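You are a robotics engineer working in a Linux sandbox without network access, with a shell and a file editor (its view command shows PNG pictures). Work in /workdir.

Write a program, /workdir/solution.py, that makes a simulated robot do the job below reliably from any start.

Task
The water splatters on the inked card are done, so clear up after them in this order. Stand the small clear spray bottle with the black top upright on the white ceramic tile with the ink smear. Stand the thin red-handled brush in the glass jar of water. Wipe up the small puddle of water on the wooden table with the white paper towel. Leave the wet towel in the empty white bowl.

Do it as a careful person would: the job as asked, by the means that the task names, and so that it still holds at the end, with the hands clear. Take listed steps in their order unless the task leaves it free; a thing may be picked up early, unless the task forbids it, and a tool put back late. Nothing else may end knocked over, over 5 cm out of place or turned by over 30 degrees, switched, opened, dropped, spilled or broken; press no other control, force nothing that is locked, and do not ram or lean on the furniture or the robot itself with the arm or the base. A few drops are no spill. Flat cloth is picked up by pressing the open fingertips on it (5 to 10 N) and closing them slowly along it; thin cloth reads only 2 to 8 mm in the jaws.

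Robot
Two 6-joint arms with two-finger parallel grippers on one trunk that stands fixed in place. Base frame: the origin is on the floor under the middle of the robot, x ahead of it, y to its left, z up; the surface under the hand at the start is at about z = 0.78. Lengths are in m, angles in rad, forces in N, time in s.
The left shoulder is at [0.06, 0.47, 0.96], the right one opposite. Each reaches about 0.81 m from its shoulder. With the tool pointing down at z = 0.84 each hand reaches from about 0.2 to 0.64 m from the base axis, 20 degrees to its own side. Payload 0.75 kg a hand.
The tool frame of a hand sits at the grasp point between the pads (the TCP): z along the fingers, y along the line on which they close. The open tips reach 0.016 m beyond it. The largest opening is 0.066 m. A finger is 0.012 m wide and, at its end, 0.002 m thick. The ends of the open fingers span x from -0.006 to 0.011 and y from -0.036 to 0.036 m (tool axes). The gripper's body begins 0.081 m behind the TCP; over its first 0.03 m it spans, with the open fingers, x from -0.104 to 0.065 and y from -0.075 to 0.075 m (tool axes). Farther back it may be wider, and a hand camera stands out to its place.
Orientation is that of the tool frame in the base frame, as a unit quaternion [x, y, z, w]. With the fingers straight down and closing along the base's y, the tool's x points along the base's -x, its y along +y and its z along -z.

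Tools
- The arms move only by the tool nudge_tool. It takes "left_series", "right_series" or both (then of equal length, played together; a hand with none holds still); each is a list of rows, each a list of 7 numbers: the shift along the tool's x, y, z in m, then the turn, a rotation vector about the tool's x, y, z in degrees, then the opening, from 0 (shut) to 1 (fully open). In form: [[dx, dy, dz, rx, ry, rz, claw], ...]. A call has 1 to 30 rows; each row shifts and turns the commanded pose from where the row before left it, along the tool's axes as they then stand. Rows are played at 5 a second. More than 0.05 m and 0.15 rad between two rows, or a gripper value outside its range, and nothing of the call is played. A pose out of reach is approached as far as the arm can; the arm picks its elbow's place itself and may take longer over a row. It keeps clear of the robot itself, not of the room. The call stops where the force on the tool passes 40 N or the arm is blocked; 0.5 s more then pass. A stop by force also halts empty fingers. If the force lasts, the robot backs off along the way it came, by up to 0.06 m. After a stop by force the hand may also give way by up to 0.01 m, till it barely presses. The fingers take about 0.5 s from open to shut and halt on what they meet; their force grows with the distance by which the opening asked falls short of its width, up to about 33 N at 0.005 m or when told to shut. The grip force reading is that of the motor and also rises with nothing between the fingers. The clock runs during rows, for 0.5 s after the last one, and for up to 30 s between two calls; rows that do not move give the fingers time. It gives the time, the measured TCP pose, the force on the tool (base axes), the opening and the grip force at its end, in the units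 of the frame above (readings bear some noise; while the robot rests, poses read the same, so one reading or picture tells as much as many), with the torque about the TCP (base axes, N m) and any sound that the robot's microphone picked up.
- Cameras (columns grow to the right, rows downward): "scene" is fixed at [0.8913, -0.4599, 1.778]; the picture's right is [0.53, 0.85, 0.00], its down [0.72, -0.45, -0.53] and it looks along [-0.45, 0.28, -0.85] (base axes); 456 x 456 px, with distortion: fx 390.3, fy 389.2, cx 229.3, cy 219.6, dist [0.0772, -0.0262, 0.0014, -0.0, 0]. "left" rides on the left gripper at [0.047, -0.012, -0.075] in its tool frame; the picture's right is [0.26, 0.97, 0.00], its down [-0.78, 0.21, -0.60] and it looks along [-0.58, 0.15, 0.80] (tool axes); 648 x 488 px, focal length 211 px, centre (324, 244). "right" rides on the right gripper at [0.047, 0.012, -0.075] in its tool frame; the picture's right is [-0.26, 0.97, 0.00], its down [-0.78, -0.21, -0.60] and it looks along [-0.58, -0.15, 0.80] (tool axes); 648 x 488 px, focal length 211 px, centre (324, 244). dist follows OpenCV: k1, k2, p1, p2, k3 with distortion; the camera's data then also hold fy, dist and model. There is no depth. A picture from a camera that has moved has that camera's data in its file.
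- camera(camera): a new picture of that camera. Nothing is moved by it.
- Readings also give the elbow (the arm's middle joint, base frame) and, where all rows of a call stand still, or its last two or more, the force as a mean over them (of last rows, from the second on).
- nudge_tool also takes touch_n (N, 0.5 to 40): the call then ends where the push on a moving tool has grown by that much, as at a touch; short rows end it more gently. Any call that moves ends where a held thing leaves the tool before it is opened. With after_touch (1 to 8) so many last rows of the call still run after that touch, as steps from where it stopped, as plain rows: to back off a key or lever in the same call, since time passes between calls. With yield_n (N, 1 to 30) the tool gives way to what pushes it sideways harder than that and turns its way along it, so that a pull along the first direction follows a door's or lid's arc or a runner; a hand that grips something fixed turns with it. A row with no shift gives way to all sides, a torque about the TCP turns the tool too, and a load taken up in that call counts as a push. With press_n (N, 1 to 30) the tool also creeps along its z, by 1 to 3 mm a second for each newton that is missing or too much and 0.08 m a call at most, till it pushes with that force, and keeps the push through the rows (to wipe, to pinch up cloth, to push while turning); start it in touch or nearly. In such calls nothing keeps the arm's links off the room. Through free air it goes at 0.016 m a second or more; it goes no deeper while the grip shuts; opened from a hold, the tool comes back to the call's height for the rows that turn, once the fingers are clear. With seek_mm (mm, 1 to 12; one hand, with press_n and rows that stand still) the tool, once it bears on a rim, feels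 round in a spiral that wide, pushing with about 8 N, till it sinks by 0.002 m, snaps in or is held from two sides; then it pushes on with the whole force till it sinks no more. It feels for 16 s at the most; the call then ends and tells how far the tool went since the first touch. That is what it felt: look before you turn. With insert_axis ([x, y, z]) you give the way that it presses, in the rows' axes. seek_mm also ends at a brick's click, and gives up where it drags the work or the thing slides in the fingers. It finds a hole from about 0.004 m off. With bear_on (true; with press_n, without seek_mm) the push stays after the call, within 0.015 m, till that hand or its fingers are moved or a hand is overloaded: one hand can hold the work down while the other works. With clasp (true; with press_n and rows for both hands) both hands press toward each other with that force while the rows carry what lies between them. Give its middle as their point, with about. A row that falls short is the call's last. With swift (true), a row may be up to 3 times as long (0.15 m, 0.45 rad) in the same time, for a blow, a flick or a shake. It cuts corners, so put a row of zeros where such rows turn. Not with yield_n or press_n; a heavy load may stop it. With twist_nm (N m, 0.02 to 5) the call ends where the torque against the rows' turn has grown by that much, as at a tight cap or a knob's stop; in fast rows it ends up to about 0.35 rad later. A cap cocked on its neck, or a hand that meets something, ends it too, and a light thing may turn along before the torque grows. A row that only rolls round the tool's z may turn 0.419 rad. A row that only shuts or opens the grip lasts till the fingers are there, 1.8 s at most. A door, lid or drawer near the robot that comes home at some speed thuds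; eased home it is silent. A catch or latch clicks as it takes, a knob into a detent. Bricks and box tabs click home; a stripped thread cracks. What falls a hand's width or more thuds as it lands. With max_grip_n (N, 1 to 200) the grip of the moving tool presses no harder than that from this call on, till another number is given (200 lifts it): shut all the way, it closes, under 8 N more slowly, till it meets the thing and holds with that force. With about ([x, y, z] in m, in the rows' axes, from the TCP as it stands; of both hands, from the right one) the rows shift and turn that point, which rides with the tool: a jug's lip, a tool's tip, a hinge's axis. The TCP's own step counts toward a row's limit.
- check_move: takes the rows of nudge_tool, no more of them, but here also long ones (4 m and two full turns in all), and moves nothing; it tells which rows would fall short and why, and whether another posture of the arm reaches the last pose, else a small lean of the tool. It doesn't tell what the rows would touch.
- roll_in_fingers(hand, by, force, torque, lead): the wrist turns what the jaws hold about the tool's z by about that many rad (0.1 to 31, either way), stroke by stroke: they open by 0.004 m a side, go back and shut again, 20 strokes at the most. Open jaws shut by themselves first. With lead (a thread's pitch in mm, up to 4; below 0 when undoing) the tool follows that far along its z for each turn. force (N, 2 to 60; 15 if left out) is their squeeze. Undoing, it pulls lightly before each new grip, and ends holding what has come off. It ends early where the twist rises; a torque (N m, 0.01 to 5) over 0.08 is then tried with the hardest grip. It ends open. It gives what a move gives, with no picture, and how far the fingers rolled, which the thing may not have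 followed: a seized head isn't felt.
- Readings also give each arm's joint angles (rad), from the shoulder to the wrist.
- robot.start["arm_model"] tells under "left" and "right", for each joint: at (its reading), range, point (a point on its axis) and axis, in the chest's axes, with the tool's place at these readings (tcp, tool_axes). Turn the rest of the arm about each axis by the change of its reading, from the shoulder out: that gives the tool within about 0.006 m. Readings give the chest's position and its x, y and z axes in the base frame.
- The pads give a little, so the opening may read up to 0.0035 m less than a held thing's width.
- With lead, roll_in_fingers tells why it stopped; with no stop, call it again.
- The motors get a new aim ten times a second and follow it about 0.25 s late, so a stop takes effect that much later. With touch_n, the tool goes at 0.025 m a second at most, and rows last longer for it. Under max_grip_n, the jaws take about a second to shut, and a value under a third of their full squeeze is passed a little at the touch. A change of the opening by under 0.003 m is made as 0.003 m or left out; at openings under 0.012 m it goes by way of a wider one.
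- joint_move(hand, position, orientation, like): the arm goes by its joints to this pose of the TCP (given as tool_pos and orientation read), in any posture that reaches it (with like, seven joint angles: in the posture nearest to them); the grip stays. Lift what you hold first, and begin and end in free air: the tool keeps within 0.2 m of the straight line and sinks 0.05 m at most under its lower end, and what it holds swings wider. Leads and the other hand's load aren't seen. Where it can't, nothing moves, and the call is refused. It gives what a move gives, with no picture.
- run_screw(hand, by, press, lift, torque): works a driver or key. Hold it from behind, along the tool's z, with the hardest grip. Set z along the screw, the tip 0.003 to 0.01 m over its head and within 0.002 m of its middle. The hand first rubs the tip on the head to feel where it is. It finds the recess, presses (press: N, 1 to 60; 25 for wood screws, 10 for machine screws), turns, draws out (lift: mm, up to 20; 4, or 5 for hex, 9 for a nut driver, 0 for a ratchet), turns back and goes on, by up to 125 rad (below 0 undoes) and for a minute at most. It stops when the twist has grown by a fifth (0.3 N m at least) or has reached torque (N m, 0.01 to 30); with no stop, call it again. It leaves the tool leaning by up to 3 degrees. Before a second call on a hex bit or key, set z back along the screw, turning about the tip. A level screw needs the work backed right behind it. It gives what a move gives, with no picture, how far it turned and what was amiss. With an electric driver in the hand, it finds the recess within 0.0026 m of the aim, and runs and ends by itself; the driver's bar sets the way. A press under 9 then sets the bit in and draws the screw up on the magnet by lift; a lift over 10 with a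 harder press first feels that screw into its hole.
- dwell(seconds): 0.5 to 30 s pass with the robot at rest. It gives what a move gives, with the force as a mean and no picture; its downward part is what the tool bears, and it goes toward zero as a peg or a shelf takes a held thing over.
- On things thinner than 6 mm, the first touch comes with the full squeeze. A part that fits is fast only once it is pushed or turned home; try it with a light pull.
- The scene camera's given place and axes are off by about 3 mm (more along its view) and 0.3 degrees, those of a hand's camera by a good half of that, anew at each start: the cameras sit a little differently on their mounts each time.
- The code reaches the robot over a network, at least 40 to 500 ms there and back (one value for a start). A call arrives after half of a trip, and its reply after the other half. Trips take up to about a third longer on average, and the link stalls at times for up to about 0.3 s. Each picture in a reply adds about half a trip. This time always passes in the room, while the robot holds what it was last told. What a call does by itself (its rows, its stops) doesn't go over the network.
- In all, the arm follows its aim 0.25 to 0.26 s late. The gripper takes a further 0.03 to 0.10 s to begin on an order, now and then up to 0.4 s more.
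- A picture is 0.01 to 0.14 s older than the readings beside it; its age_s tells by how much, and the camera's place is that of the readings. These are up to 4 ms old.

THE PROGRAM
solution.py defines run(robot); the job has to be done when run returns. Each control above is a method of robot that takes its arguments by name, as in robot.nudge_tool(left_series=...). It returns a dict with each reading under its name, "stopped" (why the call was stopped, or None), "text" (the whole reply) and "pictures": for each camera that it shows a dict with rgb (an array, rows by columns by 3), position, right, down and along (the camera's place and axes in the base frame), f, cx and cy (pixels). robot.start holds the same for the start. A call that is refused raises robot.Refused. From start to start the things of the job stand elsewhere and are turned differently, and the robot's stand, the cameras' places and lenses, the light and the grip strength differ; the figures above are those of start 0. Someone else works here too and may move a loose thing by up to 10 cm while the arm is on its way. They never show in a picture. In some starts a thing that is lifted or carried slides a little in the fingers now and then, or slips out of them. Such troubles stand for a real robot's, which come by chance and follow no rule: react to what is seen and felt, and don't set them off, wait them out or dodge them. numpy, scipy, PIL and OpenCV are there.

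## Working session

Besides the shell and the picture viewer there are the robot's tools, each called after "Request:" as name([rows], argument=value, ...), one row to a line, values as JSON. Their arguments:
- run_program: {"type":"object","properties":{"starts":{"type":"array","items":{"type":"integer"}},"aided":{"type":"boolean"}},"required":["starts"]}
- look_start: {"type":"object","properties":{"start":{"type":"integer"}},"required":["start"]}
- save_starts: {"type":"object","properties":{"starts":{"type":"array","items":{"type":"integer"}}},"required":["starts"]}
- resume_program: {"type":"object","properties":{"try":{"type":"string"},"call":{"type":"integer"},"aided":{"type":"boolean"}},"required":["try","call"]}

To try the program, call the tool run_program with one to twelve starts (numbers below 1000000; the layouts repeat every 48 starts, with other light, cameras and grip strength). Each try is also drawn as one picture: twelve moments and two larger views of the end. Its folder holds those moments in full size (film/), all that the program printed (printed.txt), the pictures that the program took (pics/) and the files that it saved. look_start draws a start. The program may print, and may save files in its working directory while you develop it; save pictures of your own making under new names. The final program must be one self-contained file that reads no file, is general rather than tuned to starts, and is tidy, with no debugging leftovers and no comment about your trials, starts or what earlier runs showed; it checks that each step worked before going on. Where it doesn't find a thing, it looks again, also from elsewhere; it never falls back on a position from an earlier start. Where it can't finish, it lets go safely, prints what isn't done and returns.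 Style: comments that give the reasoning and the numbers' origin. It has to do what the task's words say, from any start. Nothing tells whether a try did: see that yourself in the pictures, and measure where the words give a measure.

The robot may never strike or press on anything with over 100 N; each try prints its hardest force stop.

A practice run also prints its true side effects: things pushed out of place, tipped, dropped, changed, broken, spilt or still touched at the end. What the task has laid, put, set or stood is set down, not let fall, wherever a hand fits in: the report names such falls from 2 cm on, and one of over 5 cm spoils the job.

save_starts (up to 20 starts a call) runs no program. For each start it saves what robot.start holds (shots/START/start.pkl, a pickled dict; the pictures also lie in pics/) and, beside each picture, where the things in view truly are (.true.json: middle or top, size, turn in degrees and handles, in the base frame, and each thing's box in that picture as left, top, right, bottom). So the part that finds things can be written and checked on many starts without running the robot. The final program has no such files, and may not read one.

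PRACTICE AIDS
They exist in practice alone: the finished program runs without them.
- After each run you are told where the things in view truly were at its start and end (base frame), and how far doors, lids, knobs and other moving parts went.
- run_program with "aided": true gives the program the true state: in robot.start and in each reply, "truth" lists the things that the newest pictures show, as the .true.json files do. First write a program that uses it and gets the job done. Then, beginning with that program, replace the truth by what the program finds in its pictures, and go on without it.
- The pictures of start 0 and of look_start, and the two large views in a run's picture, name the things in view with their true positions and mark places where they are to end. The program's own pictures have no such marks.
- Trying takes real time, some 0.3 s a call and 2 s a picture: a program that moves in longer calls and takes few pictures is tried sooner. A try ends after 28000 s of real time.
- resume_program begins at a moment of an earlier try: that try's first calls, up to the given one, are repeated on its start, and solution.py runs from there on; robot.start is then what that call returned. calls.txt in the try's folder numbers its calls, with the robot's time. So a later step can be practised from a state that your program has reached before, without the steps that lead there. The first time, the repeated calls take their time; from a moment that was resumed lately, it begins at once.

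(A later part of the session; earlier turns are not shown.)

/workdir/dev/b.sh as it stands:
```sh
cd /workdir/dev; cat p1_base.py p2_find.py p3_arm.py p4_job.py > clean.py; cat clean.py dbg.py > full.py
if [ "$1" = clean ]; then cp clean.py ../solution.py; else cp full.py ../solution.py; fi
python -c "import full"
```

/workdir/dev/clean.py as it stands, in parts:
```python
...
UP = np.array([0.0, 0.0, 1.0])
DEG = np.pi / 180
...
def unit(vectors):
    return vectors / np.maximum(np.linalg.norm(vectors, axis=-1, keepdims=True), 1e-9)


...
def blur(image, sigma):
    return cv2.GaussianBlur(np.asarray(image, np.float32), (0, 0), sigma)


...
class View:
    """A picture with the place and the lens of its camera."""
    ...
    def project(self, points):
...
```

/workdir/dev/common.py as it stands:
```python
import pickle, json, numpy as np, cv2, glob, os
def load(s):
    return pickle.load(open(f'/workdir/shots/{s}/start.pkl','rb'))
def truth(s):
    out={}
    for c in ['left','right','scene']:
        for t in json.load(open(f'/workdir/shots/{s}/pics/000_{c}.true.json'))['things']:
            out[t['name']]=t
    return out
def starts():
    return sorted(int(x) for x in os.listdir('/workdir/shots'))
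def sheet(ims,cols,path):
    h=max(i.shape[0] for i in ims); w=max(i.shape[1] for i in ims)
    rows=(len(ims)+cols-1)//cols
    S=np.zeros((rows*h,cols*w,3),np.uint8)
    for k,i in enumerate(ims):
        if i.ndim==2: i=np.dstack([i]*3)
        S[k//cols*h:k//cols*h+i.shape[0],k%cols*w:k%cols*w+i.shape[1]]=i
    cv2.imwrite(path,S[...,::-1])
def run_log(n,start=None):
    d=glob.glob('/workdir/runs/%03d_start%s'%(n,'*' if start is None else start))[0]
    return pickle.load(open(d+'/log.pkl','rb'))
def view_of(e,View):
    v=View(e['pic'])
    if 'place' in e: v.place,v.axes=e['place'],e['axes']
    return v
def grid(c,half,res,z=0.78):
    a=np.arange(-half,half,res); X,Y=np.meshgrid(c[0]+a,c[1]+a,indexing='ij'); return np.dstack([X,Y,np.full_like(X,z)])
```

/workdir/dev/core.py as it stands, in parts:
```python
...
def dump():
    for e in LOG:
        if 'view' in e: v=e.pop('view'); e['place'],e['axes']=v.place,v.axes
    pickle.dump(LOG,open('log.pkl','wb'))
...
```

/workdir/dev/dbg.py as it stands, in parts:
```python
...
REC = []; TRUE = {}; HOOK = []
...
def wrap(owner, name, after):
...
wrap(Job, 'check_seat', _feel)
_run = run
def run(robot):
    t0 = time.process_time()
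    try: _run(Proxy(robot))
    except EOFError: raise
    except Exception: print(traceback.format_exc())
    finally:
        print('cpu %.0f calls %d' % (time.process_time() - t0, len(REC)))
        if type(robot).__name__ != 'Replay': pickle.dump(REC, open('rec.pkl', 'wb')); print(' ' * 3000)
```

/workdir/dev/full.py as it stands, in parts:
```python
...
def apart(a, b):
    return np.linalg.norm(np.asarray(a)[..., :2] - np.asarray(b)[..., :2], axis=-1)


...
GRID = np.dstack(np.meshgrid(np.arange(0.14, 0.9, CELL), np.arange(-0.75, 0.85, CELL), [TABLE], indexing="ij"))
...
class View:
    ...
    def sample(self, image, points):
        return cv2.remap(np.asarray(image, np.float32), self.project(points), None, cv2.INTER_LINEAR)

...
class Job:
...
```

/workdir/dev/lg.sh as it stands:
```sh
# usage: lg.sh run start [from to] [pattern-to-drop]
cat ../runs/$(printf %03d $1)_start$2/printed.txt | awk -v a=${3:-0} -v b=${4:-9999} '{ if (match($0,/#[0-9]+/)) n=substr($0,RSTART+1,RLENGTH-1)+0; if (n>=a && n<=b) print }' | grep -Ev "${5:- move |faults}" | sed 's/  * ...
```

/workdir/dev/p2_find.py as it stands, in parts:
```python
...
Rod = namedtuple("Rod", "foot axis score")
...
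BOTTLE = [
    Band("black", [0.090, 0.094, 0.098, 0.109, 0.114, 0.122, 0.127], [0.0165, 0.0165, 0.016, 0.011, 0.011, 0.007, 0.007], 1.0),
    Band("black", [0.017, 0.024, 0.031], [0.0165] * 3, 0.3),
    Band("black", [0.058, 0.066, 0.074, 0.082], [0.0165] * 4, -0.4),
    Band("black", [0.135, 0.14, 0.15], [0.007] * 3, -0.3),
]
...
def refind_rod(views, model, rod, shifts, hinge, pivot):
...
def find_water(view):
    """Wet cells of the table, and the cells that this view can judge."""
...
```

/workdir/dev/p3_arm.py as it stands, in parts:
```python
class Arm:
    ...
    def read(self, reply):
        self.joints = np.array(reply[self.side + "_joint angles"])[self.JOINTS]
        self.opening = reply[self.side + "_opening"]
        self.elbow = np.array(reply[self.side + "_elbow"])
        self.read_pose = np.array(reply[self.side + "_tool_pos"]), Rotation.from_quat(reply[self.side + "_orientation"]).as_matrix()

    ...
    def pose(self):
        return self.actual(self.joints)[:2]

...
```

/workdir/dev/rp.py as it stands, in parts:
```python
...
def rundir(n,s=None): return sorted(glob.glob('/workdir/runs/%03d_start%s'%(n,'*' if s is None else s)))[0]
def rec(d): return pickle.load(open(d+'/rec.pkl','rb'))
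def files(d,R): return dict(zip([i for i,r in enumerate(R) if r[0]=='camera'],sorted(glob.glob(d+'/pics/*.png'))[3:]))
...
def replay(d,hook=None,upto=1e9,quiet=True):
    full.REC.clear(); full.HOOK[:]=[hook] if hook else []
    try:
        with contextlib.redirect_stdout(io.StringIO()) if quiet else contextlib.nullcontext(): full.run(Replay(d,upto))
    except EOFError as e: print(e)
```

Request:
run_program(starts=[0,3,4,6], aided=true)

```text
start 0: the program ran to its end; ended at 328 s after 153 calls; force stops 0; side effects: none; picture: runs/013_start0/film.png
truly, at the start (base frame, m): mister bottle middle [0.42, -0.2, 0.831], turned -90.0 degrees; palette tile middle [0.718, -0.301, 0.783], turned 151.0 degrees; round brush middle [0.313, -0.357, 0.784], turned 97.0 degrees; water jar middle [0.426, -0.385, 0.823], turned -146.0 degrees; paper towel middle [0.62, -0.104, 0.784], its own corners [[0.525, -0.026, 0.785], [0.512, -0.163, 0.784], [0.716, -0.183, 0.785], [0.729, -0.046, 0.787]], 100% lying open; water dish middle [0.317, 0.305, 0.803], turned -84.0 degrees; spray button middle [0.42, -0.2, 0.904], slid to -0.0 (shut 0.0, open 0.006); spray top middle [0.42, -0.2, 0.843], turned -90.0 degrees; heat tool switch middle [0.65, -0.43, 0.834], slid to 0.0 (shut 0.0, open 0.012); card offcut middle [0.566, 0.237, 0.783], its own corners [[0.578, 0.281, 0.783], [0.522, 0.225, 0.783], [0.554, 0.193, 0.783], [0.61, 0.25, 0.783]], 100% lying open
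truly, at the end (base frame, m): mister bottle middle [0.72, -0.299, 0.838], turned -65.0 degrees; palette tile middle [0.718, -0.301, 0.783], turned 151.0 degrees; round brush middle [0.439, -0.372, 0.859], turned -128.0 degrees; water jar middle [0.426, -0.385, 0.823], turned -146.0 degrees; paper towel middle [0.309, 0.315, 0.801], its own corners [[0.278, 0.352, 0.786], [0.3, 0.238, 0.815], [0.377, 0.286, 0.785], [0.332, 0.366, 0.838]], 40% lying open; water dish middle [0.317, 0.305, 0.803], turned -84.0 degrees
truly, parts that move: spray button slides from 0 (shut) to 6 (open) mm: -0 at the start, -0 to -0 on the way, -0 at the end; heat tool switch slides from 0 (shut) to 12 (open) mm: 0 at the start, 0 to 0 on the way, 0 at the end; embossing press lever turns from -18 (shut) to 0 (open) degrees: -18 at the start, -18 to -18 on the way, -18 at the end

start 3: the program ran to its end; ended at 474 s after 168 calls; force stops 0; side effects: none; picture: runs/013_start3/film.png
truly, at the start (base frame, m): mister bottle middle [0.42, -0.2, 0.831], turned -90.0 degrees; palette tile middle [0.679, -0.286, 0.783], turned 91.0 degrees; round brush middle [0.276, -0.379, 0.784], turned 77.0 degrees; water jar middle [0.43, -0.382, 0.823], turned 11.0 degrees; paper towel middle [0.62, -0.104, 0.784], its own corners [[0.525, -0.026, 0.785], [0.512, -0.163, 0.784], [0.716, -0.183, 0.785], [0.729, -0.046, 0.787]], 100% lying open; water dish middle [0.363, 0.287, 0.803], turned 169.0 degrees; spray button middle [0.42, -0.2, 0.904], slid to -0.0 (shut 0.0, open 0.006); spray top middle [0.42, -0.2, 0.843], turned -90.0 degrees; card offcut middle [0.566, 0.237, 0.783], its own corners [[0.578, 0.281, 0.783], [0.522, 0.225, 0.783], [0.554, 0.193,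 0.783], [0.61, 0.25, 0.783]], 100% lying open
truly, at the end (base frame, m): mister bottle middle [0.669, -0.284, 0.838], turned -98.0 degrees; palette tile middle [0.679, -0.286, 0.783], turned 91.0 degrees; round brush middle [0.444, -0.394, 0.859], turned 141.0 degrees; water jar middle [0.43, -0.382, 0.823], turned 11.0 degrees; paper towel middle [0.349, 0.292, 0.795], its own corners [[0.318, 0.294, 0.792], [0.359, 0.252, 0.787], [0.413, 0.255, 0.806], [0.362, 0.348, 0.788]], 27% lying open; water dish middle [0.363, 0.287, 0.803], turned 169.0 degrees
truly, parts that move: spray button slides from 0 (shut) to 6 (open) mm: -0 at the start, -0 to -0 on the way, -0 at the end; heat tool switch slides from 0 (shut) to 12 (open) mm: 0 at the start, 0 to 0 on the way, 0 at the end; embossing press lever turns from -18 (shut) to 0 (open) degrees: -18 at the start, -18 to -18 on the way, -18 at the end

start 4: the program ran to its end; ended at 363 s after 163 calls; force stops 0; side effects: none; picture: runs/013_start4/film.png
truly, at the start (base frame, m): mister bottle middle [0.42, 0.0, 0.831], turned -90.0 degrees; palette tile middle [0.671, -0.101, 0.783], turned 149.0 degrees; round brush middle [0.221, -0.312, 0.784], turned -92.0 degrees; water jar middle [0.476, -0.149, 0.823], turned 116.0 degrees; paper towel middle [0.62, 0.096, 0.784], its own corners [[0.525, 0.174, 0.785], [0.512, 0.037, 0.784], [0.716, 0.017, 0.785], [0.729, 0.154, 0.787]], 100% lying open; water dish middle [0.355, 0.509, 0.803], turned 66.0 degrees; spray button middle [0.42, 0.0, 0.904], slid to -0.0 (shut 0.0, open 0.006); spray top middle [0.42, 0.0, 0.843], turned -90.0 degrees
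truly, at the end (base frame, m): mister bottle middle [0.658, -0.098, 0.838], turned -85.0 degrees; palette tile middle [0.671, -0.101, 0.783], turned 149.0 degrees; round brush middle [0.494, -0.145, 0.859], turned -167.0 degrees; water jar middle [0.476, -0.149, 0.823], turned 116.0 degrees; paper towel middle [0.349, 0.5, 0.801], its own corners [[0.275, 0.486, 0.855], [0.349, 0.469, 0.785], [0.4, 0.496, 0.816], [0.34, 0.488, 0.785]], 27% lying open; water dish middle [0.355, 0.509, 0.803], turned 66.0 degrees
truly, parts that move: spray button slides from 0 (shut) to 6 (open) mm: -0 at the start, -0 to -0 on the way, -0 at the end; heat tool switch slides from 0 (shut) to 12 (open) mm: 0 at the start, 0 to 0 on the way, 0 at the end; embossing press lever turns from -18 (shut) to 0 (open) degrees: -18 at the start, -18 to -18 on the way, -18 at the end

start 6: the program ran to its end; ended at 528 s after 190 calls; force stops 0; side effects: none; picture: runs/013_start6/film.png
truly, at the start (base frame, m): mister bottle middle [0.42, 0.1, 0.831], turned -90.0 degrees; palette tile middle [0.571, 0.012, 0.783], turned -160.0 degrees; round brush middle [0.318, -0.12, 0.784], turned 166.0 degrees; water jar middle [0.43, -0.029, 0.823], turned 171.0 degrees; paper towel middle [0.62, 0.196, 0.784], its own corners [[0.525, 0.274, 0.785], [0.512, 0.137, 0.784], [0.716, 0.117, 0.785], [0.729, 0.254, 0.787]], 100% lying open; water dish middle [0.402, 0.455, 0.803], turned -2.0 degrees; spray button middle [0.42, 0.1, 0.904], slid to -0.0 (shut 0.0, open 0.006); spray top middle [0.42, 0.1, 0.843], turned -90.0 degrees; heat tool switch middle [0.65, -0.13, 0.834], slid to 0.0 (shut 0.0, open 0.012)
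truly, at the end (base frame, m): mister bottle middle [0.563, 0.016, 0.838], turned -57.0 degrees; palette tile middle [0.571, 0.012, 0.783], turned -160.0 degrees; round brush middle [0.448, -0.025, 0.859], turned -169.0 degrees; water jar middle [0.43, -0.029, 0.823], turned 171.0 degrees; paper towel middle [0.377, 0.466, 0.8], its own corners [[0.318, 0.472, 0.823], [0.353, 0.455, 0.79], [0.431, 0.435, 0.789], [0.362, 0.491, 0.785]], 23% lying open; water dish middle [0.388, 0.476, 0.803], turned -3.0 degrees
truly, parts that move: spray button slides from 0 (shut) to 6 (open) mm: -0 at the start, -0 to -0 on the way, -0 at the end; heat tool switch slides from 0 (shut) to 12 (open) mm: 0 at the start, 0 to 0 on the way, 0 at the end; embossing press lever turns from -18 (shut) to 0 (open) degrees: -18 at the start, -18 to -18 on the way, -18 at the end
```

```bash
cd /workdir/dev; for s in 0 3 4 6; do echo "== $s"; grep -E "TROUBLE|DONE|FAILED|INHAND|still|paper|water|overhang|cpu|Error" ../runs/013_start$s/printed.txt | sed 's/  */ /g; s/\[ /[/g; s/ \]/]/g; s/\. / /g; s/\.\]/]/g' | cut -c1-130 | tr '\n' '|'; echo; done
```

```text
== 0
 still tile 0.62 0.63 [-10 7 0]| INHAND bottle [1 4 23] belief [16 0 16] tilt 1| still tile 0.62 0.63 [-13 7 0]| INHAND bottle [2 5 22] belief [16 0 16] tilt 0|DONE bottle_step| still jar 0.60 0.60 [-3 5 0]| INHAND brush [22 1 40] belief [33 1 36] tilt 15| still jar 0.52 0.52 [-5 5 0]| INHAND brush [24 2 41] belief [33 1 36] tilt 15| still jar 0.39 0.39 [3 2 0]| INHAND brush [26 1 41] belief [33 1 36] tilt 14|DONE brush_step| water 33.5 1.0| paper 1.0 0.813528990694345| paper 0.9983838 0.8507772020725388| water 0.0 1.0|DONE wipe_step| still bowl 0.72 0.72 [0 -2 0]| still bowl 0.69 0.69 [3 -5 0]| overhang 0.0|DONE bowl_step|cpu 54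 calls 154|
== 3
 still tile 0.66 0.66 [3 0 0]| INHAND bottle [16 4 16] belief [16 0 16] tilt 1| still tile 0.64 0.64 [3 2 0]| INHAND bottle [17 4 15] belief [16 0 16] tilt 0|DONE bottle_step| still jar 0.63 0.63 [-3 -2 0]| INHAND brush [25 5 24] belief [26 -1 22] tilt 15| still jar 0.64 0.64 [-3 0 0]| INHAND brush [25 6 23] belief [26 -1 22] tilt 15| still jar 0.58 0.58 [-3 -2 0]| INHAND brush [26 7 22] belief [26 -1 22] tilt 15|DONE brush_step| water 32.6875 1.0| paper 1.0 0.8176258992805755| paper 0.97541165 0.9398058252427185| water 7.437500000000001 1.0| water 0.0 1.0|DONE wipe_step| still bowl 0.59 0.59 [-3 -5 0]| still bowl 0.54 0.54 [0 -5 0]| overhang 0.0|DONE bowl_step|cpu 56 calls 169|
== 4
 still tile 0.81 0.81 [-5 2 0]| INHAND bottle [29 12 3] belief [18 0 14] tilt 1| still tile 0.77 0.77 [-8 5 0]| INHAND bottle [30 11 1] belief [18 0 14] tilt 0|DONE bottle_step|TROUBLE the brush is no longer where it was| still jar 0.73 0.73 [-5 0 0]| INHAND brush [28 8 20] belief [25 1 26] tilt 15| still jar 0.69 0.69 [-5 2 0]| INHAND brush [31 7 19] belief [25 1 26] tilt 15| still jar 0.58 0.58 [-5 7 0]| INHAND brush [30 8 19] belief [25 1 26] tilt 15|DONE brush_step| water 33.1875 1.0| paper 1.0 0.7996323529411765| water 2.1875 1.0| water 0.0 1.0|DONE wipe_step| still bowl 0.41 0.41 [0 2 0]| still bowl 0.45 0.45 [-3 2 0]| overhang 0.0|DONE bowl_step|cpu 58 calls 164|
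== 6
 still tile 0.85 0.85 [0 -2 0]| INHAND bottle [22 3 5] belief [16 0 16] tilt 1| still tile 0.87 0.87 [0 0 0]| INHAND bottle [24 3 5] belief [16 0 16] tilt 0|DONE bottle_step| still jar 0.67 0.67 [0 0 0]| INHAND brush [33 3 24] belief [26 1 22] tilt 15| still jar 0.65 0.65 [0 -2 0]| INHAND brush [33 3 23] belief [26 1 22] tilt 15| still jar 0.57 0.57 [0 -2 0]| INHAND brush [32 3 24] belief [26 1 22] tilt 15|DONE brush_step| water 32.0 1.0| paper 1.0 0.7880597014925373| water 12.687500000000002 1.0| water 2.25 1.0| water 0.25 1.0|DONE wipe_step| still bowl 0.34 0.59 [-18 15 0]|TROUBLE the bowl has been moved| still bowl 0.63 0.63 [0 2 0]| still bowl 0.60 0.60 [3 0 0]| overhang 0.0|DONE bowl_step|cpu 57 calls 191|
```

View /workdir/runs/013_start4/film.png

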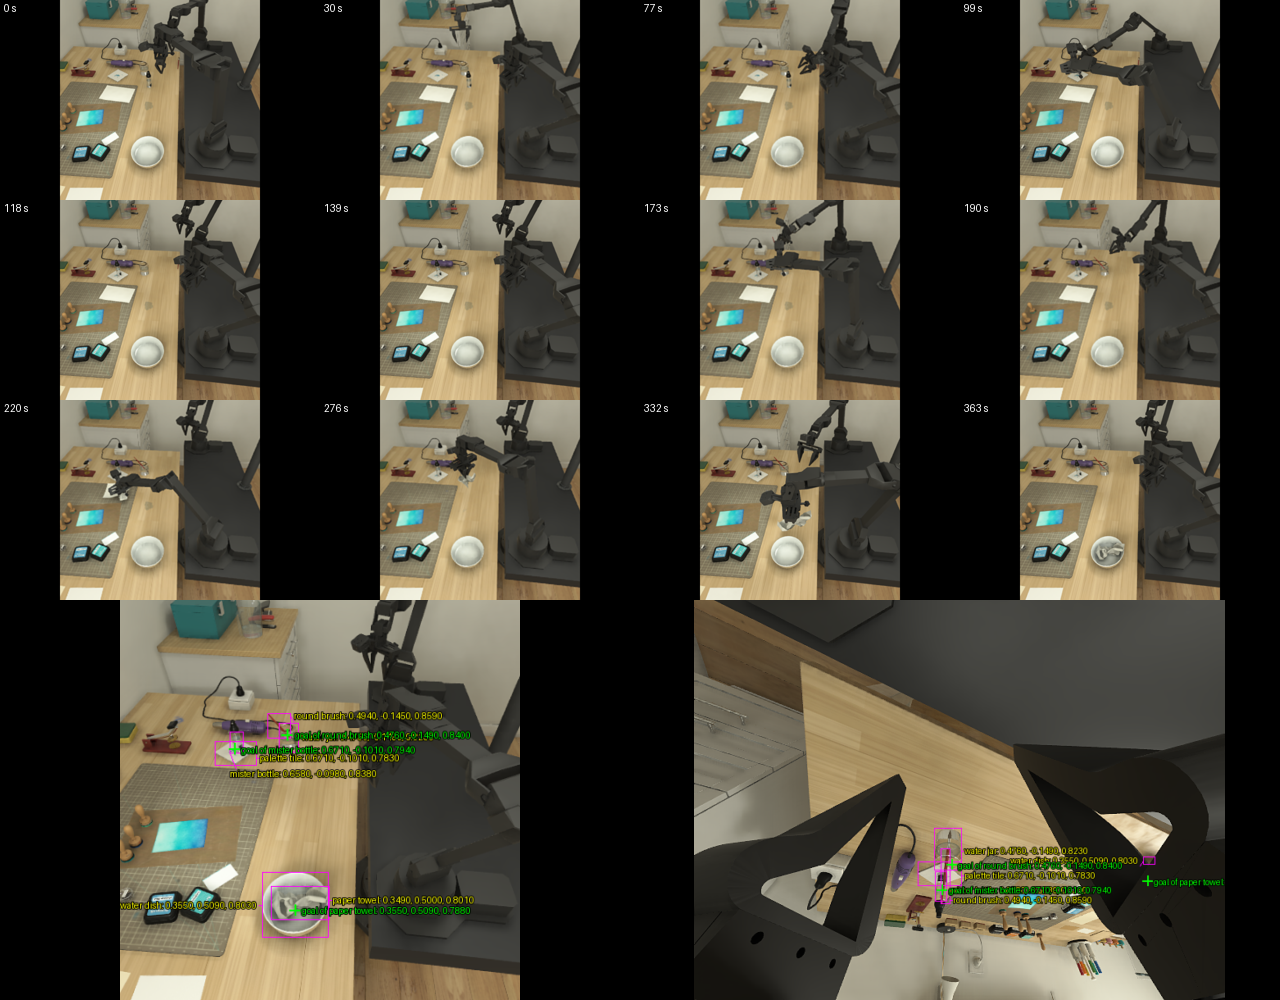

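```bash
cd /workdir/dev; sh lg.sh 13 6 104 190 "faults|note towel" 140 | grep -v " 1.0[24]\] err" | head -50; cat > w2.py <<'E'
from rp import *
import full,sys
ims=[]
def hook(name,r,a,k): pass
f0=full.find_water; last=[]
def fw(view):
    w,j=f0(view); last[:]=[view,w,j]; return w,j
full.find_water=fw
g0=full.Job.look_for_water
def lw(s):
    g0(s); view,w,j=last; c=s.last_seen['puddle']; i,k=np.unravel_index(np.argmin(apart(GRID,c)),w.shape); sl=np.s_[i-55:i+55,k-70:k+70]
    im=view.sample(view.rgb,GRID)[sl].astype(np.uint8); a=im.copy(); a[s.water[sl]]=(255,0,0); a[~j[sl]|s.not_wood[sl]]//=2
    wet=np.clip(view.sample(view.shades['wet'],GRID)[sl]*400+100,0,255).astype(np.uint8)
    ims.append(np.vstack([cv2.resize(x,None,fx=1.5,fy=1.5) for x in (im,np.dstack([wet]*3),a)]))
full.Job.look_for_water=lw
for a in sys.argv[1:]:
    n,s=map(int,a.split(':')); replay(rundir(n,s))
sheet(ims,min(len(ims),9),'a.png')
E
time python w2.py 13:3 13:6
```

```text
#106 246s l move [0.402 0.265 0.808] err [0 3 -3] 0.2 lean 0 q[0.6 0.4 1.9 -0.1 0.8 -1.] F[3 -2 6] o0.0018
#107 247s l move [0.402 0.265 0.796] err [-2 -1 -1] 0.3 lean 0 q[0.6 0.4 1.9 -0.1 0.8 -1.] F[-8 6 5] o0.0018
#108 249s l jaws (0.0, 5) {'press': 3} [0.401 0.264 0.793] q[0.6 0.4 1.9 -0.1 0.8 -1.] F[-6 5 10] o0.0018
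#109 251s l jaws (0.0, 5) {'press': 3} [0.402 0.264 0.793] q[0.6 0.4 1.9 -0.1 0.8 -1.] F[-8 7 9] o0.0018
 water 12.687500000000002 1.0
#123 314s l move [0.423 0.312 0.808] err [0 -5 -1] 0.4 lean 0 q[0.4 0.4 1.9 -0.1 0.9 0.] F[2 -2 6] o0.0016
#124 316s l move [0.423 0.312 0.796] err [2 4 0] 0.1 lean 0 q[0.4 0.4 1.9 -0.1 0.8 0.] F[2 -2 6] o0.0016
#125 318s l jaws (0.0, 5) {'press': 3} [0.425 0.317 0.792] q[0.4 0.4 1.9 -0.1 0.8 0.] F[-1 0 11] o0.0016
#126 320s l jaws (0.0, 5) {'press': 3} [0.425 0.317 0.792] q[0.4 0.4 1.9 -0.1 0.8 0.] F[0 0 9] o0.0016
 water 2.25 1.0
#143 402s l move [0.389 0.292 0.811] err [-3 6 -4] 0.8 lean 34 q[0.8 0.3 2.2 -1. 0.8 2.1] F[0 -1 6] o0.0018
#144 403s l move [0.389 0.292 0.799] err [2 -4 2] 0.5 lean 34 q[0.8 0.4 2.2 -1. 0.7 2.2] F[-7 5 6] o0.0018
#145 405s l jaws (0.0, 5) {'press': 3} [0.391 0.287 0.795] q[0.8 0.4 2.2 -1.1 0.7 2.2] F[-5 4 8] o0.0018
#146 407s l jaws (0.0, 5) {'press': 3} [0.392 0.286 0.795] q[0.8 0.4 2.2 -1.1 0.7 2.2] F[-6 6 8] o0.0018
 water 0.25 1.0
DONE wipe_step
#162 479s l move [0.408 0.445 0.97] err [-2 0 -2] 0.3 lean 0 q[0.1 -0. 1.9 -0.1 1.3 0.] F[1 -1 6] o0.0016
 still bowl 0.34 0.59 [-18. 15. 0.]
 #166 note bowl True 0.588 [0.39 0.46 0.78] TRUE [0.388, 0.476, 0.803] yaw -3.0 tilt 0 z [0.78, 0.826]
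TROUBLE the bowl has been moved
#167 487s l jaws (0.0, 2) {} [0.405 0.446 0.966] q[0.1 -0. 1.9 -0.1 1.3 0.] F[-1 -1 4] o0.0016
#168 488s l move [0.405 0.446 0.966] err [0 0 0] 0.0 lean 0 q[0.1 -0. 1.9 -0.1 1.3 0.] F[-4 0 3] o0.0016
#169 490s r jaws (1.0, 2) {} [0.301 0.167 1.018] q[1.2 0.6 1.1 0. 0.5 0.] F[-6 -15 0] o0.0660
#173 497s l move [0.39 0.46 0.97] err [-1 1 -2] 0.6 lean 1 q[0. -0.1 1.9 -0.1 1.3 0.] F[2 1 7] o0.0016
 still bowl 0.63 0.63 [0. 2. 0.]
#178 506s l move [0.39 0.46 0.88] err [-3 -3 1] 0.3 lean 0 q[0.1 0.1 2.1 -0.1 1. 0.] F[2 0 6] o0.0016
 still bowl 0.60 0.60 [3. 0. 0.]
#182 510s l move [0.39 0.46 0.816] err [2 0 0] 0.3 lean 0 q[0. 0.2 2.2 -0.1 0.8 0.] F[2 -1 7] o0.0016
#183 512s l jaws (0.5242424242424243, 5) {} [0.391 0.46 0.813] q[0. 0.2 2.2 -0.1 0.7 -0.] F[3 -1 4] o0.0344
#184 515s l move [0.392 0.46 0.896] err [2 0 2] 0.5 lean 1 q[0. 0. 2.1 -0.1 1. 0.] F[-1 0 -10] o0.0344
 #189 note bowl True 0.726 [0.393 0.47 0.78] TRUE [0.388, 0.476, 0.803] yaw -3.0 tilt 0 z [0.78, 0.826]
 overhang 0.0
DONE bowl_step
cpu 57 calls 191
 
real	1m44.666s
user	1m52.072s
sys	0m1.896s
```

View /workdir/dev/a.png

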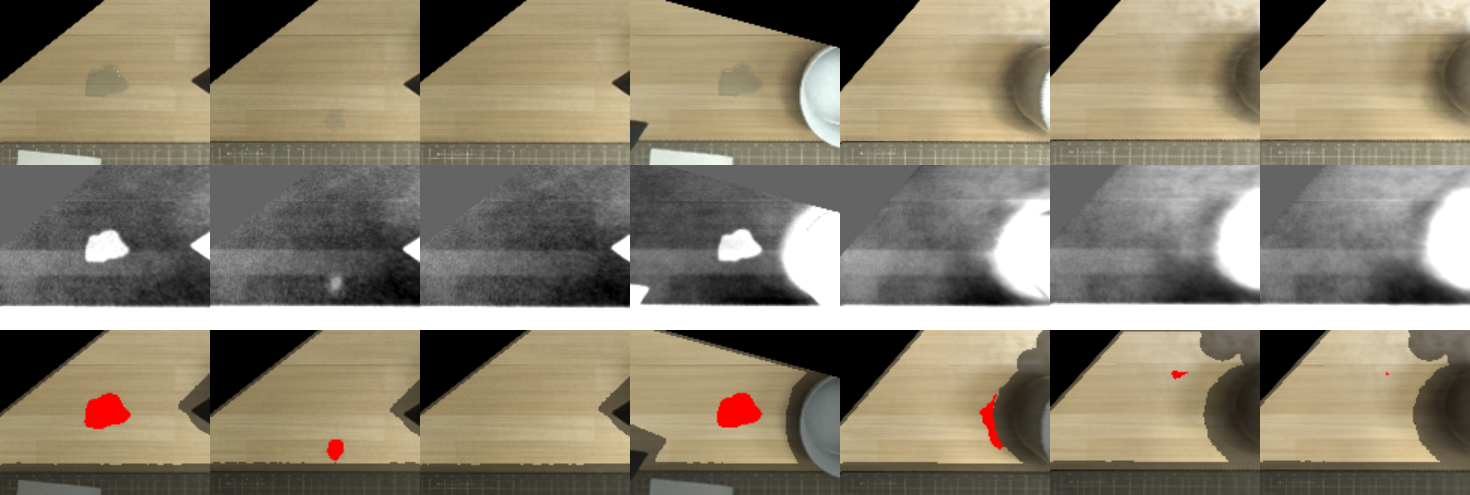

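```bash
cd /workdir/dev; cat > endp.py <<'E'
# last overlook of the bowl for each start of a run
import sys,glob,pickle,cv2,numpy as np
from common import sheet
ims=[]
for n in sys.argv[1:]:
  for d in sorted(glob.glob('/workdir/runs/%03d_start*'%int(n)),key=lambda d:int(d.split('start')[1])):
    f=[p for p in sorted(glob.glob(d+'/pics/*.png')) if 'scene' not in p][-1]
    im=cv2.imread(f)[...,::-1][0:230,210:440].copy(); cv2.putText(im,d.split('start')[1],(5,20),0,.7,(255,255,0),2); ims.append(im)
sheet(ims,min(len(ims),6),'a.png')
E
python endp.py 13
```

```text
(no output)
```

View /workdir/dev/a.png

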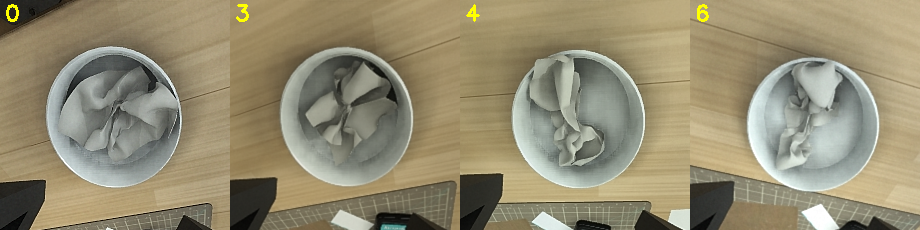

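```bash
cd /workdir/dev; for s in 0 3 4 6; do echo "== $s"; sh lg.sh 13 $s | grep -E "refind" | sed 's/foot \[[^]]*\]//; s/yaw [^ ]* //; s/ z \[.*//; s/refind //; s/0\././g; s/\. / /g; s/,//g' ; done
```

```text
== 0
 #24 bottle 1.04 c [.423 -.192 .831]  d [2 3 -3.] ang .0 tilt 0 TRUE [.42 -.2 .831] tilt 0
 #26 bottle .94 c [.425 -.192 .828]  d [2 - -3.] ang .0 tilt 0 TRUE [.42 -.2 .831] tilt 0
 #28 bottle .92 c [.422 -.192 .833]  d [-3  5.] ang .0 tilt 0 TRUE [.42 -.2 .831] tilt 0
 #36 bottle .83 c [.718 -.293 .869]  d [6 3 1.] ang 1.4 tilt 1 TRUE [.719 -.299 .875] tilt 1
 #40 bottle .88 c [.719 -.293 .85]  d [4 3 1.] ang 1.0 tilt 1 TRUE [.72 -.298 .856] tilt 1
 #54 brush 1.18 c [.312 -.347 .784]  d [- 3 .] ang .4 tilt 90 TRUE [.313 -.357 .784] tilt 0
 #56 brush 1.18 c [.313 -.348 .784]  d [1 - .] ang .1 tilt 90 TRUE [.313 -.357 .784] tilt 0
 #58 brush 1.02 c [.312 -.348 .784]  d [-1 - .] ang .3 tilt 90 TRUE [.313 -.357 .784] tilt 0
 #68 brush .75 c [.453 -.352 .981]  d [-1 -2 -2.] ang 1.0 tilt 16 TRUE [.453 -.357 .989] tilt 77
 #72 brush .76 c [.449 -.359 .958]  d [-2 -3 -7.] ang 1.3 tilt 16 TRUE [.449 -.363 .968] tilt 76
 #76 brush .68 c [.438 -.366 .905]  d [-2 -3 -6.] ang 1.4 tilt 16 TRUE [.438 -.372 .914] tilt 77
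== 3
 #24 bottle 1.04 c [.426 -.207 .829]  d [4 -2 -6.] ang .0 tilt 0 TRUE [.42 -.2 .831] tilt 0
 #26 bottle .93 c [.419 -.206 .829]  d [-6 1 1.] ang .0 tilt 0 TRUE [.42 -.2 .831] tilt 0
 #28 bottle .92 c [.426 -.207 .832]  d [7 -1 2.] ang .0 tilt 0 TRUE [.42 -.2 .831] tilt 0
 #36 bottle .85 c [.668 -.284 .861]  d [2 1 -3.] ang 6.6 tilt 6 TRUE [.667 -.279 .866] tilt 0
 #40 bottle .79 c [.672 -.289 .851]  d [1 1 1.] ang 5.3 tilt 5 TRUE [.67 -.283 .851] tilt 0
 #54 brush 1.16 c [.276 -.381 .784]  d [-2 1 .] ang .1 tilt 90 TRUE [.276 -.379 .784] tilt 0
 #56 brush 1.18 c [.277 -.379 .784]  d [1 1 .] ang .1 tilt 90 TRUE [.276 -.379 .784] tilt 0
 #58 brush .95 c [.275 -.382 .784]  d [-2 -3 .] ang .2 tilt 90 TRUE [.276 -.379 .784] tilt 0
 #68 brush .78 c [.466 -.41 .981]  d [2 -1 -3.] ang 2.0 tilt 13 TRUE [.467 -.406 .983] tilt 78
 #72 brush .78 c [.461 -.405 .964]  d [1 1 -3.] ang 2.6 tilt 12 TRUE [.463 -.402 .967] tilt 78
 #76 brush .76 c [.448 -.398 .909]  d [ 1 -3.] ang 2.0 tilt 13 TRUE [.45 -.394 .912] tilt 78
== 4
 #24 bottle 1.03 c [.431 -.012 .827]  d [6 -1 -7.] ang .0 tilt 0 TRUE [.42 .0 .831] tilt 0
 #26 bottle .94 c [.431 -.012 .829]  d [ - 2.] ang .0 tilt 0 TRUE [.42 .0 .831] tilt 0
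 #28 bottle .93 c [.429 -.012 .831]  d [-2  2.] ang .0 tilt 0 TRUE [.42 .0 .831] tilt 0
 #36 bottle .67 c [.669 -.108 .867]  d [ 3 2.] ang 6.0 tilt 6 TRUE [.662 -.097 .867] tilt 0
 #40 bottle .66 c [.665 -.107 .853]  d [4 5 2.] ang 8.9 tilt 9 TRUE [.656 -.098 .853] tilt 1
 #54 brush 1.08 c [.224 -.324 .784]  d [1 -2 .] ang .3 tilt 90 TRUE [.221 -.312 .784] tilt 0
 #56 brush .54 c [.246 -.333 .784]  d [26 -8 .] ang 2.9 tilt 90 TRUE [.24 -.366 .784] tilt 22
 #68 brush 1.08 c [.242 -.377 .784]  d [2 1 .] ang .2 tilt 90 TRUE [.24 -.366 .784] tilt 22
 #70 brush 1.05 c [.243 -.377 .784]  d [ 1 .] ang .3 tilt 90 TRUE [.24 -.366 .784] tilt 22
 #72 brush 1.02 c [.243 -.377 .784]  d [-  .] ang .0 tilt 90 TRUE [.24 -.366 .784] tilt 22
 #82 brush .98 c [.517 -.153 .989]  d [5 1 1.] ang 4.1 tilt 11 TRUE [.517 -.141 .991] tilt 80
 #86 brush 1.06 c [.51 -.15 .964]  d [1 1 -2.] ang 3.5 tilt 11 TRUE [.51 -.139 .967] tilt 80
 #90 brush 1.00 c [.493 -.156 .905]  d [- 1 -7.] ang 3.4 tilt 12 TRUE [.495 -.144 .914] tilt 80
== 6
 #26 bottle .87 c [.426 .092 .83]  d [4 -3 -5.] ang .0 tilt 0 TRUE [.42 .1 .831] tilt 0
 #29 bottle .86 c [.427 .091 .83]  d [1 -1 -.] ang .0 tilt 0 TRUE [.42 .1 .831] tilt 0
 #31 bottle .87 c [.426 .092 .829]  d [- 1 -.] ang .0 tilt 0 TRUE [.42 .1 .831] tilt 0
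 #38 bottle .91 c [.572 .009 .864]  d [14 -12 3.] ang 19.5 tilt 19 TRUE [.561 .02 .87] tilt 6
 #42 bottle .93 c [.568 .006 .85]  d [12 -13 4.] ang 18.7 tilt 19 TRUE [.558 .018 .853] tilt 6
 #57 brush 1.21 c [.32 -.124 .784]  d [1  .] ang .1 tilt 90 TRUE [.318 -.12 .784] tilt 0
 #59 brush 1.20 c [.322 -.124 .784]  d [2  .] ang .0 tilt 90 TRUE [.318 -.12 .784] tilt 0
 #61 brush 1.01 c [.326 -.125 .784]  d [4 -1 .] ang .3 tilt 90 TRUE [.318 -.12 .784] tilt 0
 #71 brush 1.00 c [.469 -.024 .976]  d [ -1 -9.] ang 2.3 tilt 13 TRUE [.467 -.02 .978] tilt 79
 #75 brush 1.00 c [.464 -.029 .953]  d [-1 -1 -8.] ang 2.1 tilt 13 TRUE [.462 -.025 .955] tilt 78
 #79 brush .97 c [.449 -.032 .91]  d [- -1 -8.] ang 2.4 tilt 12 TRUE [.448 -.027 .912] tilt 79
```

```bash
cd /workdir/dev; python - <<'E'
s=open('dbg.py').read()
s=s.replace("_run = run\n","""EYES = []
def _eyes(kind):
    def f(r, s, *a):
        L = s.load
        EYES.append(dict(kind=kind, views=[(len(REC) - len(r) + i, v.place, v.axes, np.packbits(v.open > 0.5), v.wood) for i, v in enumerate(r)], true=dict(TRUE), seen=dict(s.last_seen),
                         posts={k: tuple(p) for k, p in s.posts.items()}, masks={k: np.packbits(getattr(s, k)) for k in ('not_wood', 'look_alikes', 'water') if hasattr(s, k)},
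                         args=a, load=L and (L.name, L.rod and tuple(L.rod), L.arm.pose())))
    return f
wrap(Job, 'all_eyes', _eyes('eyes')); wrap(Job, 'overlook', _eyes('over'))
_run = run
""").replace("pickle.dump(REC, open('rec.pkl', 'wb'));","pickle.dump(REC, open('rec.pkl', 'wb')); pickle.dump(EYES, open('eyes.pkl', 'wb'));")
open('dbg.py','w').write(s)
E
sh b.sh; cat >> rp.py <<'E'
def eyes(d,want=lambda e:True):
    R=rec(d); F=files(d,R); p=d+'/eyes.pkl'
    import os
    if not os.path.exists(p): p='/workdir/dev/eyes/'+os.path.basename(d)+'.pkl'
    for e in pickle.load(open(p,'rb')):
        if not want(e): continue
        vs=[]
        for i,pl,ax,op,wood in e['views']:
            pic=dict(list(R[i][2]['pictures'].values())[0],rgb=cv2.imread(F[i])[...,::-1].copy()); v=View(pic,wood); v.place,v.axes=pl,ax
            v.open=np.unpackbits(op)[:v.open.size].reshape(v.open.shape).astype(np.float32); v.free=v.free*v.open; vs.append(v)
        yield dict(e,views=vs,idx=e['views'][-1][0],masks={k:np.unpackbits(m)[:GRID[...,0].size].reshape(GRID.shape[:2])>0 for k,m in e['masks'].items()})
def rundirs(*ns): return [d for n in ns for d in sorted(glob.glob('/workdir/runs/%03d_start*'%n),key=lambda d:int(d.split('start')[1]))]
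def crop(v,c,half=0.09,size=220,rods=(),model=None):
    p=v.project(np.array([c]))[0]; h=half*v.focal[0]/max(np.dot(c-v.place,v.axes[:,2]),0.02); k=size/2/h
    M=np.array([[k,0,size/2-k*p[0]],[0,k,size/2-k*p[1]]]); im=cv2.warpAffine((v.rgb*(0.6+0.4*v.open[...,None])+[0,0,40]*(1-v.open[...,None])).astype(np.uint8),M,(size,size),flags=cv2.INTER_CUBIC)
    for rod,col in zip(rods,[(0,255,0),(255,0,0)]):
        for b in model:
            if b.weight<0: continue
            for hh,r in zip(b.heights,b.radii):
                cc=rod.foot+rod.axis*hh; sd=unit(np.cross(rod.axis,cc-v.place))
                for q in v.project(np.array([cc+sd*r,cc-sd*r])): cv2.circle(im,tuple(int(x) for x in M@[q[0],q[1],1]),1,col,-1)
    return im
E
mkdir -p eyes; cat > mk.py <<'E'
from rp import *
import os
for a in sys.argv[1:]:
    d=rundir(*map(int,a.split(':'))); full.EYES.clear(); replay(d); pickle.dump(full.EYES,open('eyes/'+os.path.basename(d)+'.pkl','wb'))
E
(python mk.py 13:0 13:3 & python mk.py 13:4 13:6; wait); cat > h1.py <<'E'
from rp import *
ims=[]
for d in rundirs(13):
    for e in eyes(d,lambda e:e['kind']=='eyes' and e['load'][0]=='bottle'):
        _,held,(tcp,axes)=e['load']; held=Rod(*held); rod=Rod(tcp+axes@held.foot,axes@held.axis,1); t=e['true']['mister bottle']; out=[]
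        for vs in (e['views'][1:],e['views'][1:2],e['views'][2:],e['views'][:1]):
            with contextlib.redirect_stdout(io.StringIO()): f=refind_rod(vs,BOTTLE,rod,np.array([held.axis*0.02,[0,0.004,0],np.cross(held.axis,[0,0.005,0])])@axes.T,axes[:,1]*15*DEG,tcp)
            out.append(f)
        print(d[-7:],e['idx'],'true tilt',t['tilt'],[('%.2f %.0f %.0f'%(f.score,np.arcsin(np.cross(UP,f.axis)@axes[:,1])/DEG,(f.foot[2]+.0515-t['centre'][2])*1e3)) for f in out])
        ims.append(np.vstack([crop(v,rod.foot+.06*rod.axis,rods=[out[0] if i else out[3]],model=BOTTLE) for i,v in enumerate(e['views'])]))
sheet(ims,8,'a.png')
E
python h1.py
```

```text
_start0 36 true tilt 1 ['0.84 -0 -2', '0.70 -3 -1', '1.05 -1 -33', '0.96 9 -5']
_start0 40 true tilt 1 ['0.87 2 -6', '0.75 -3 -3', '1.10 11 -30', '0.96 7 -5']
_start3 36 true tilt 0 ['0.92 -18 -12', '0.64 -16 -5', '1.26 10 25', '0.96 3 -2']
_start3 40 true tilt 0 ['0.92 -20 -10', '0.50 -17 -5', '0.91 -4 19', '0.95 11 4']
_start4 36 true tilt 0 ['0.55 -5 -1', '0.55 -5 -1', '0.00 9 -5', '0.95 5 3']
_start4 40 true tilt 1 ['0.57 -10 -1', '0.57 -10 -1', '0.00 8 -5', '0.85 -3 8']
_start6 38 true tilt 6 ['0.82 -14 15', '0.68 -13 13', '0.91 -11 -8', '0.96 -10 -5']
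_start6 42 true tilt 6 ['0.90 -9 13', '0.72 -19 19', '0.94 -12 -2', '0.95 -8 -5']
```

View /workdir/dev/a.png

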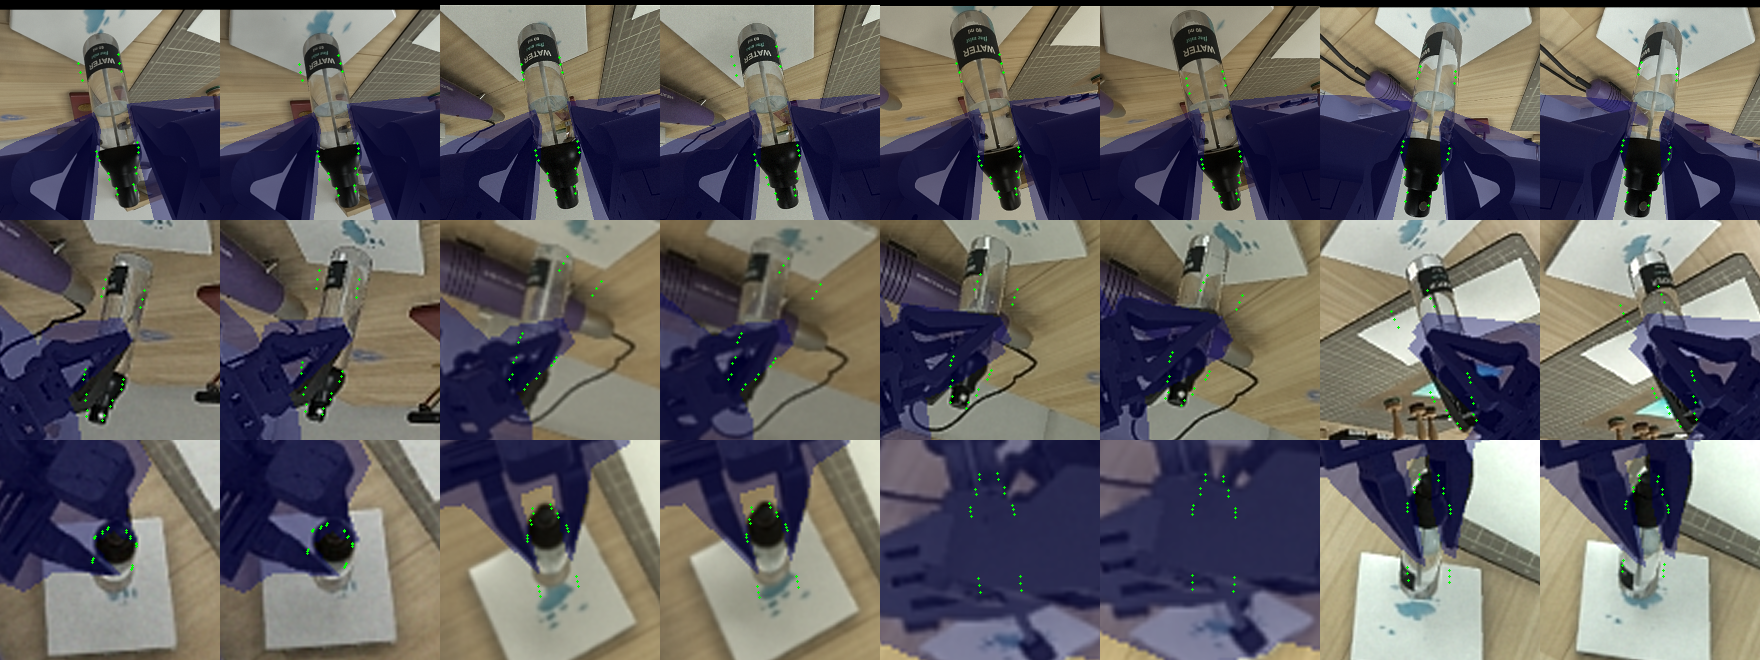

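```bash
cd /workdir/dev; cat > w5.py <<'E'
from rp import *
ims=[]
def exc(img,bare,n=71):
    e=np.zeros(img.shape)
    for row in np.flatnonzero(bare.sum(1)>50): e[row,bare[row]]=img[row,bare[row]]-ndimage.median_filter(img[row,bare[row]],n,mode='nearest')
    return blur(e,1)
for d in rundirs(*map(int,sys.argv[1:])):
    for e in eyes(d,lambda e:e['kind']=='over' and e['masks'] and apart(e['args'][0],e['seen']['puddle'])<1e-6 and e['load']):
        view=e['views'][0]; c=e['seen']['puddle']; i,k=np.unravel_index(np.argmin(apart(GRID,c)),GRID.shape[:2]); sl=np.s_[i-55:i+55,k-70:k+70]
        _,bare=find_water(view); bare&=~e['masks']['not_wood']
        P,L=(exc(view.sample(view.shades[s],GRID),bare) for s in('pale','light'))
        im=view.sample(view.rgb,GRID)[sl].astype(np.uint8)
        g=lambda x,k:np.dstack([np.clip(x[sl]*k+128,0,255).astype(np.uint8)]*3)
        ims.append(np.vstack([cv2.resize(x,None,fx=1.5,fy=1.5) for x in (im,g(P,1000),g(L,2000),g(P-1.3*L,1000))]))
sheet(ims,min(len(ims),9),'a.png')
E
python w5.py 13
```

```text
(no output)
```

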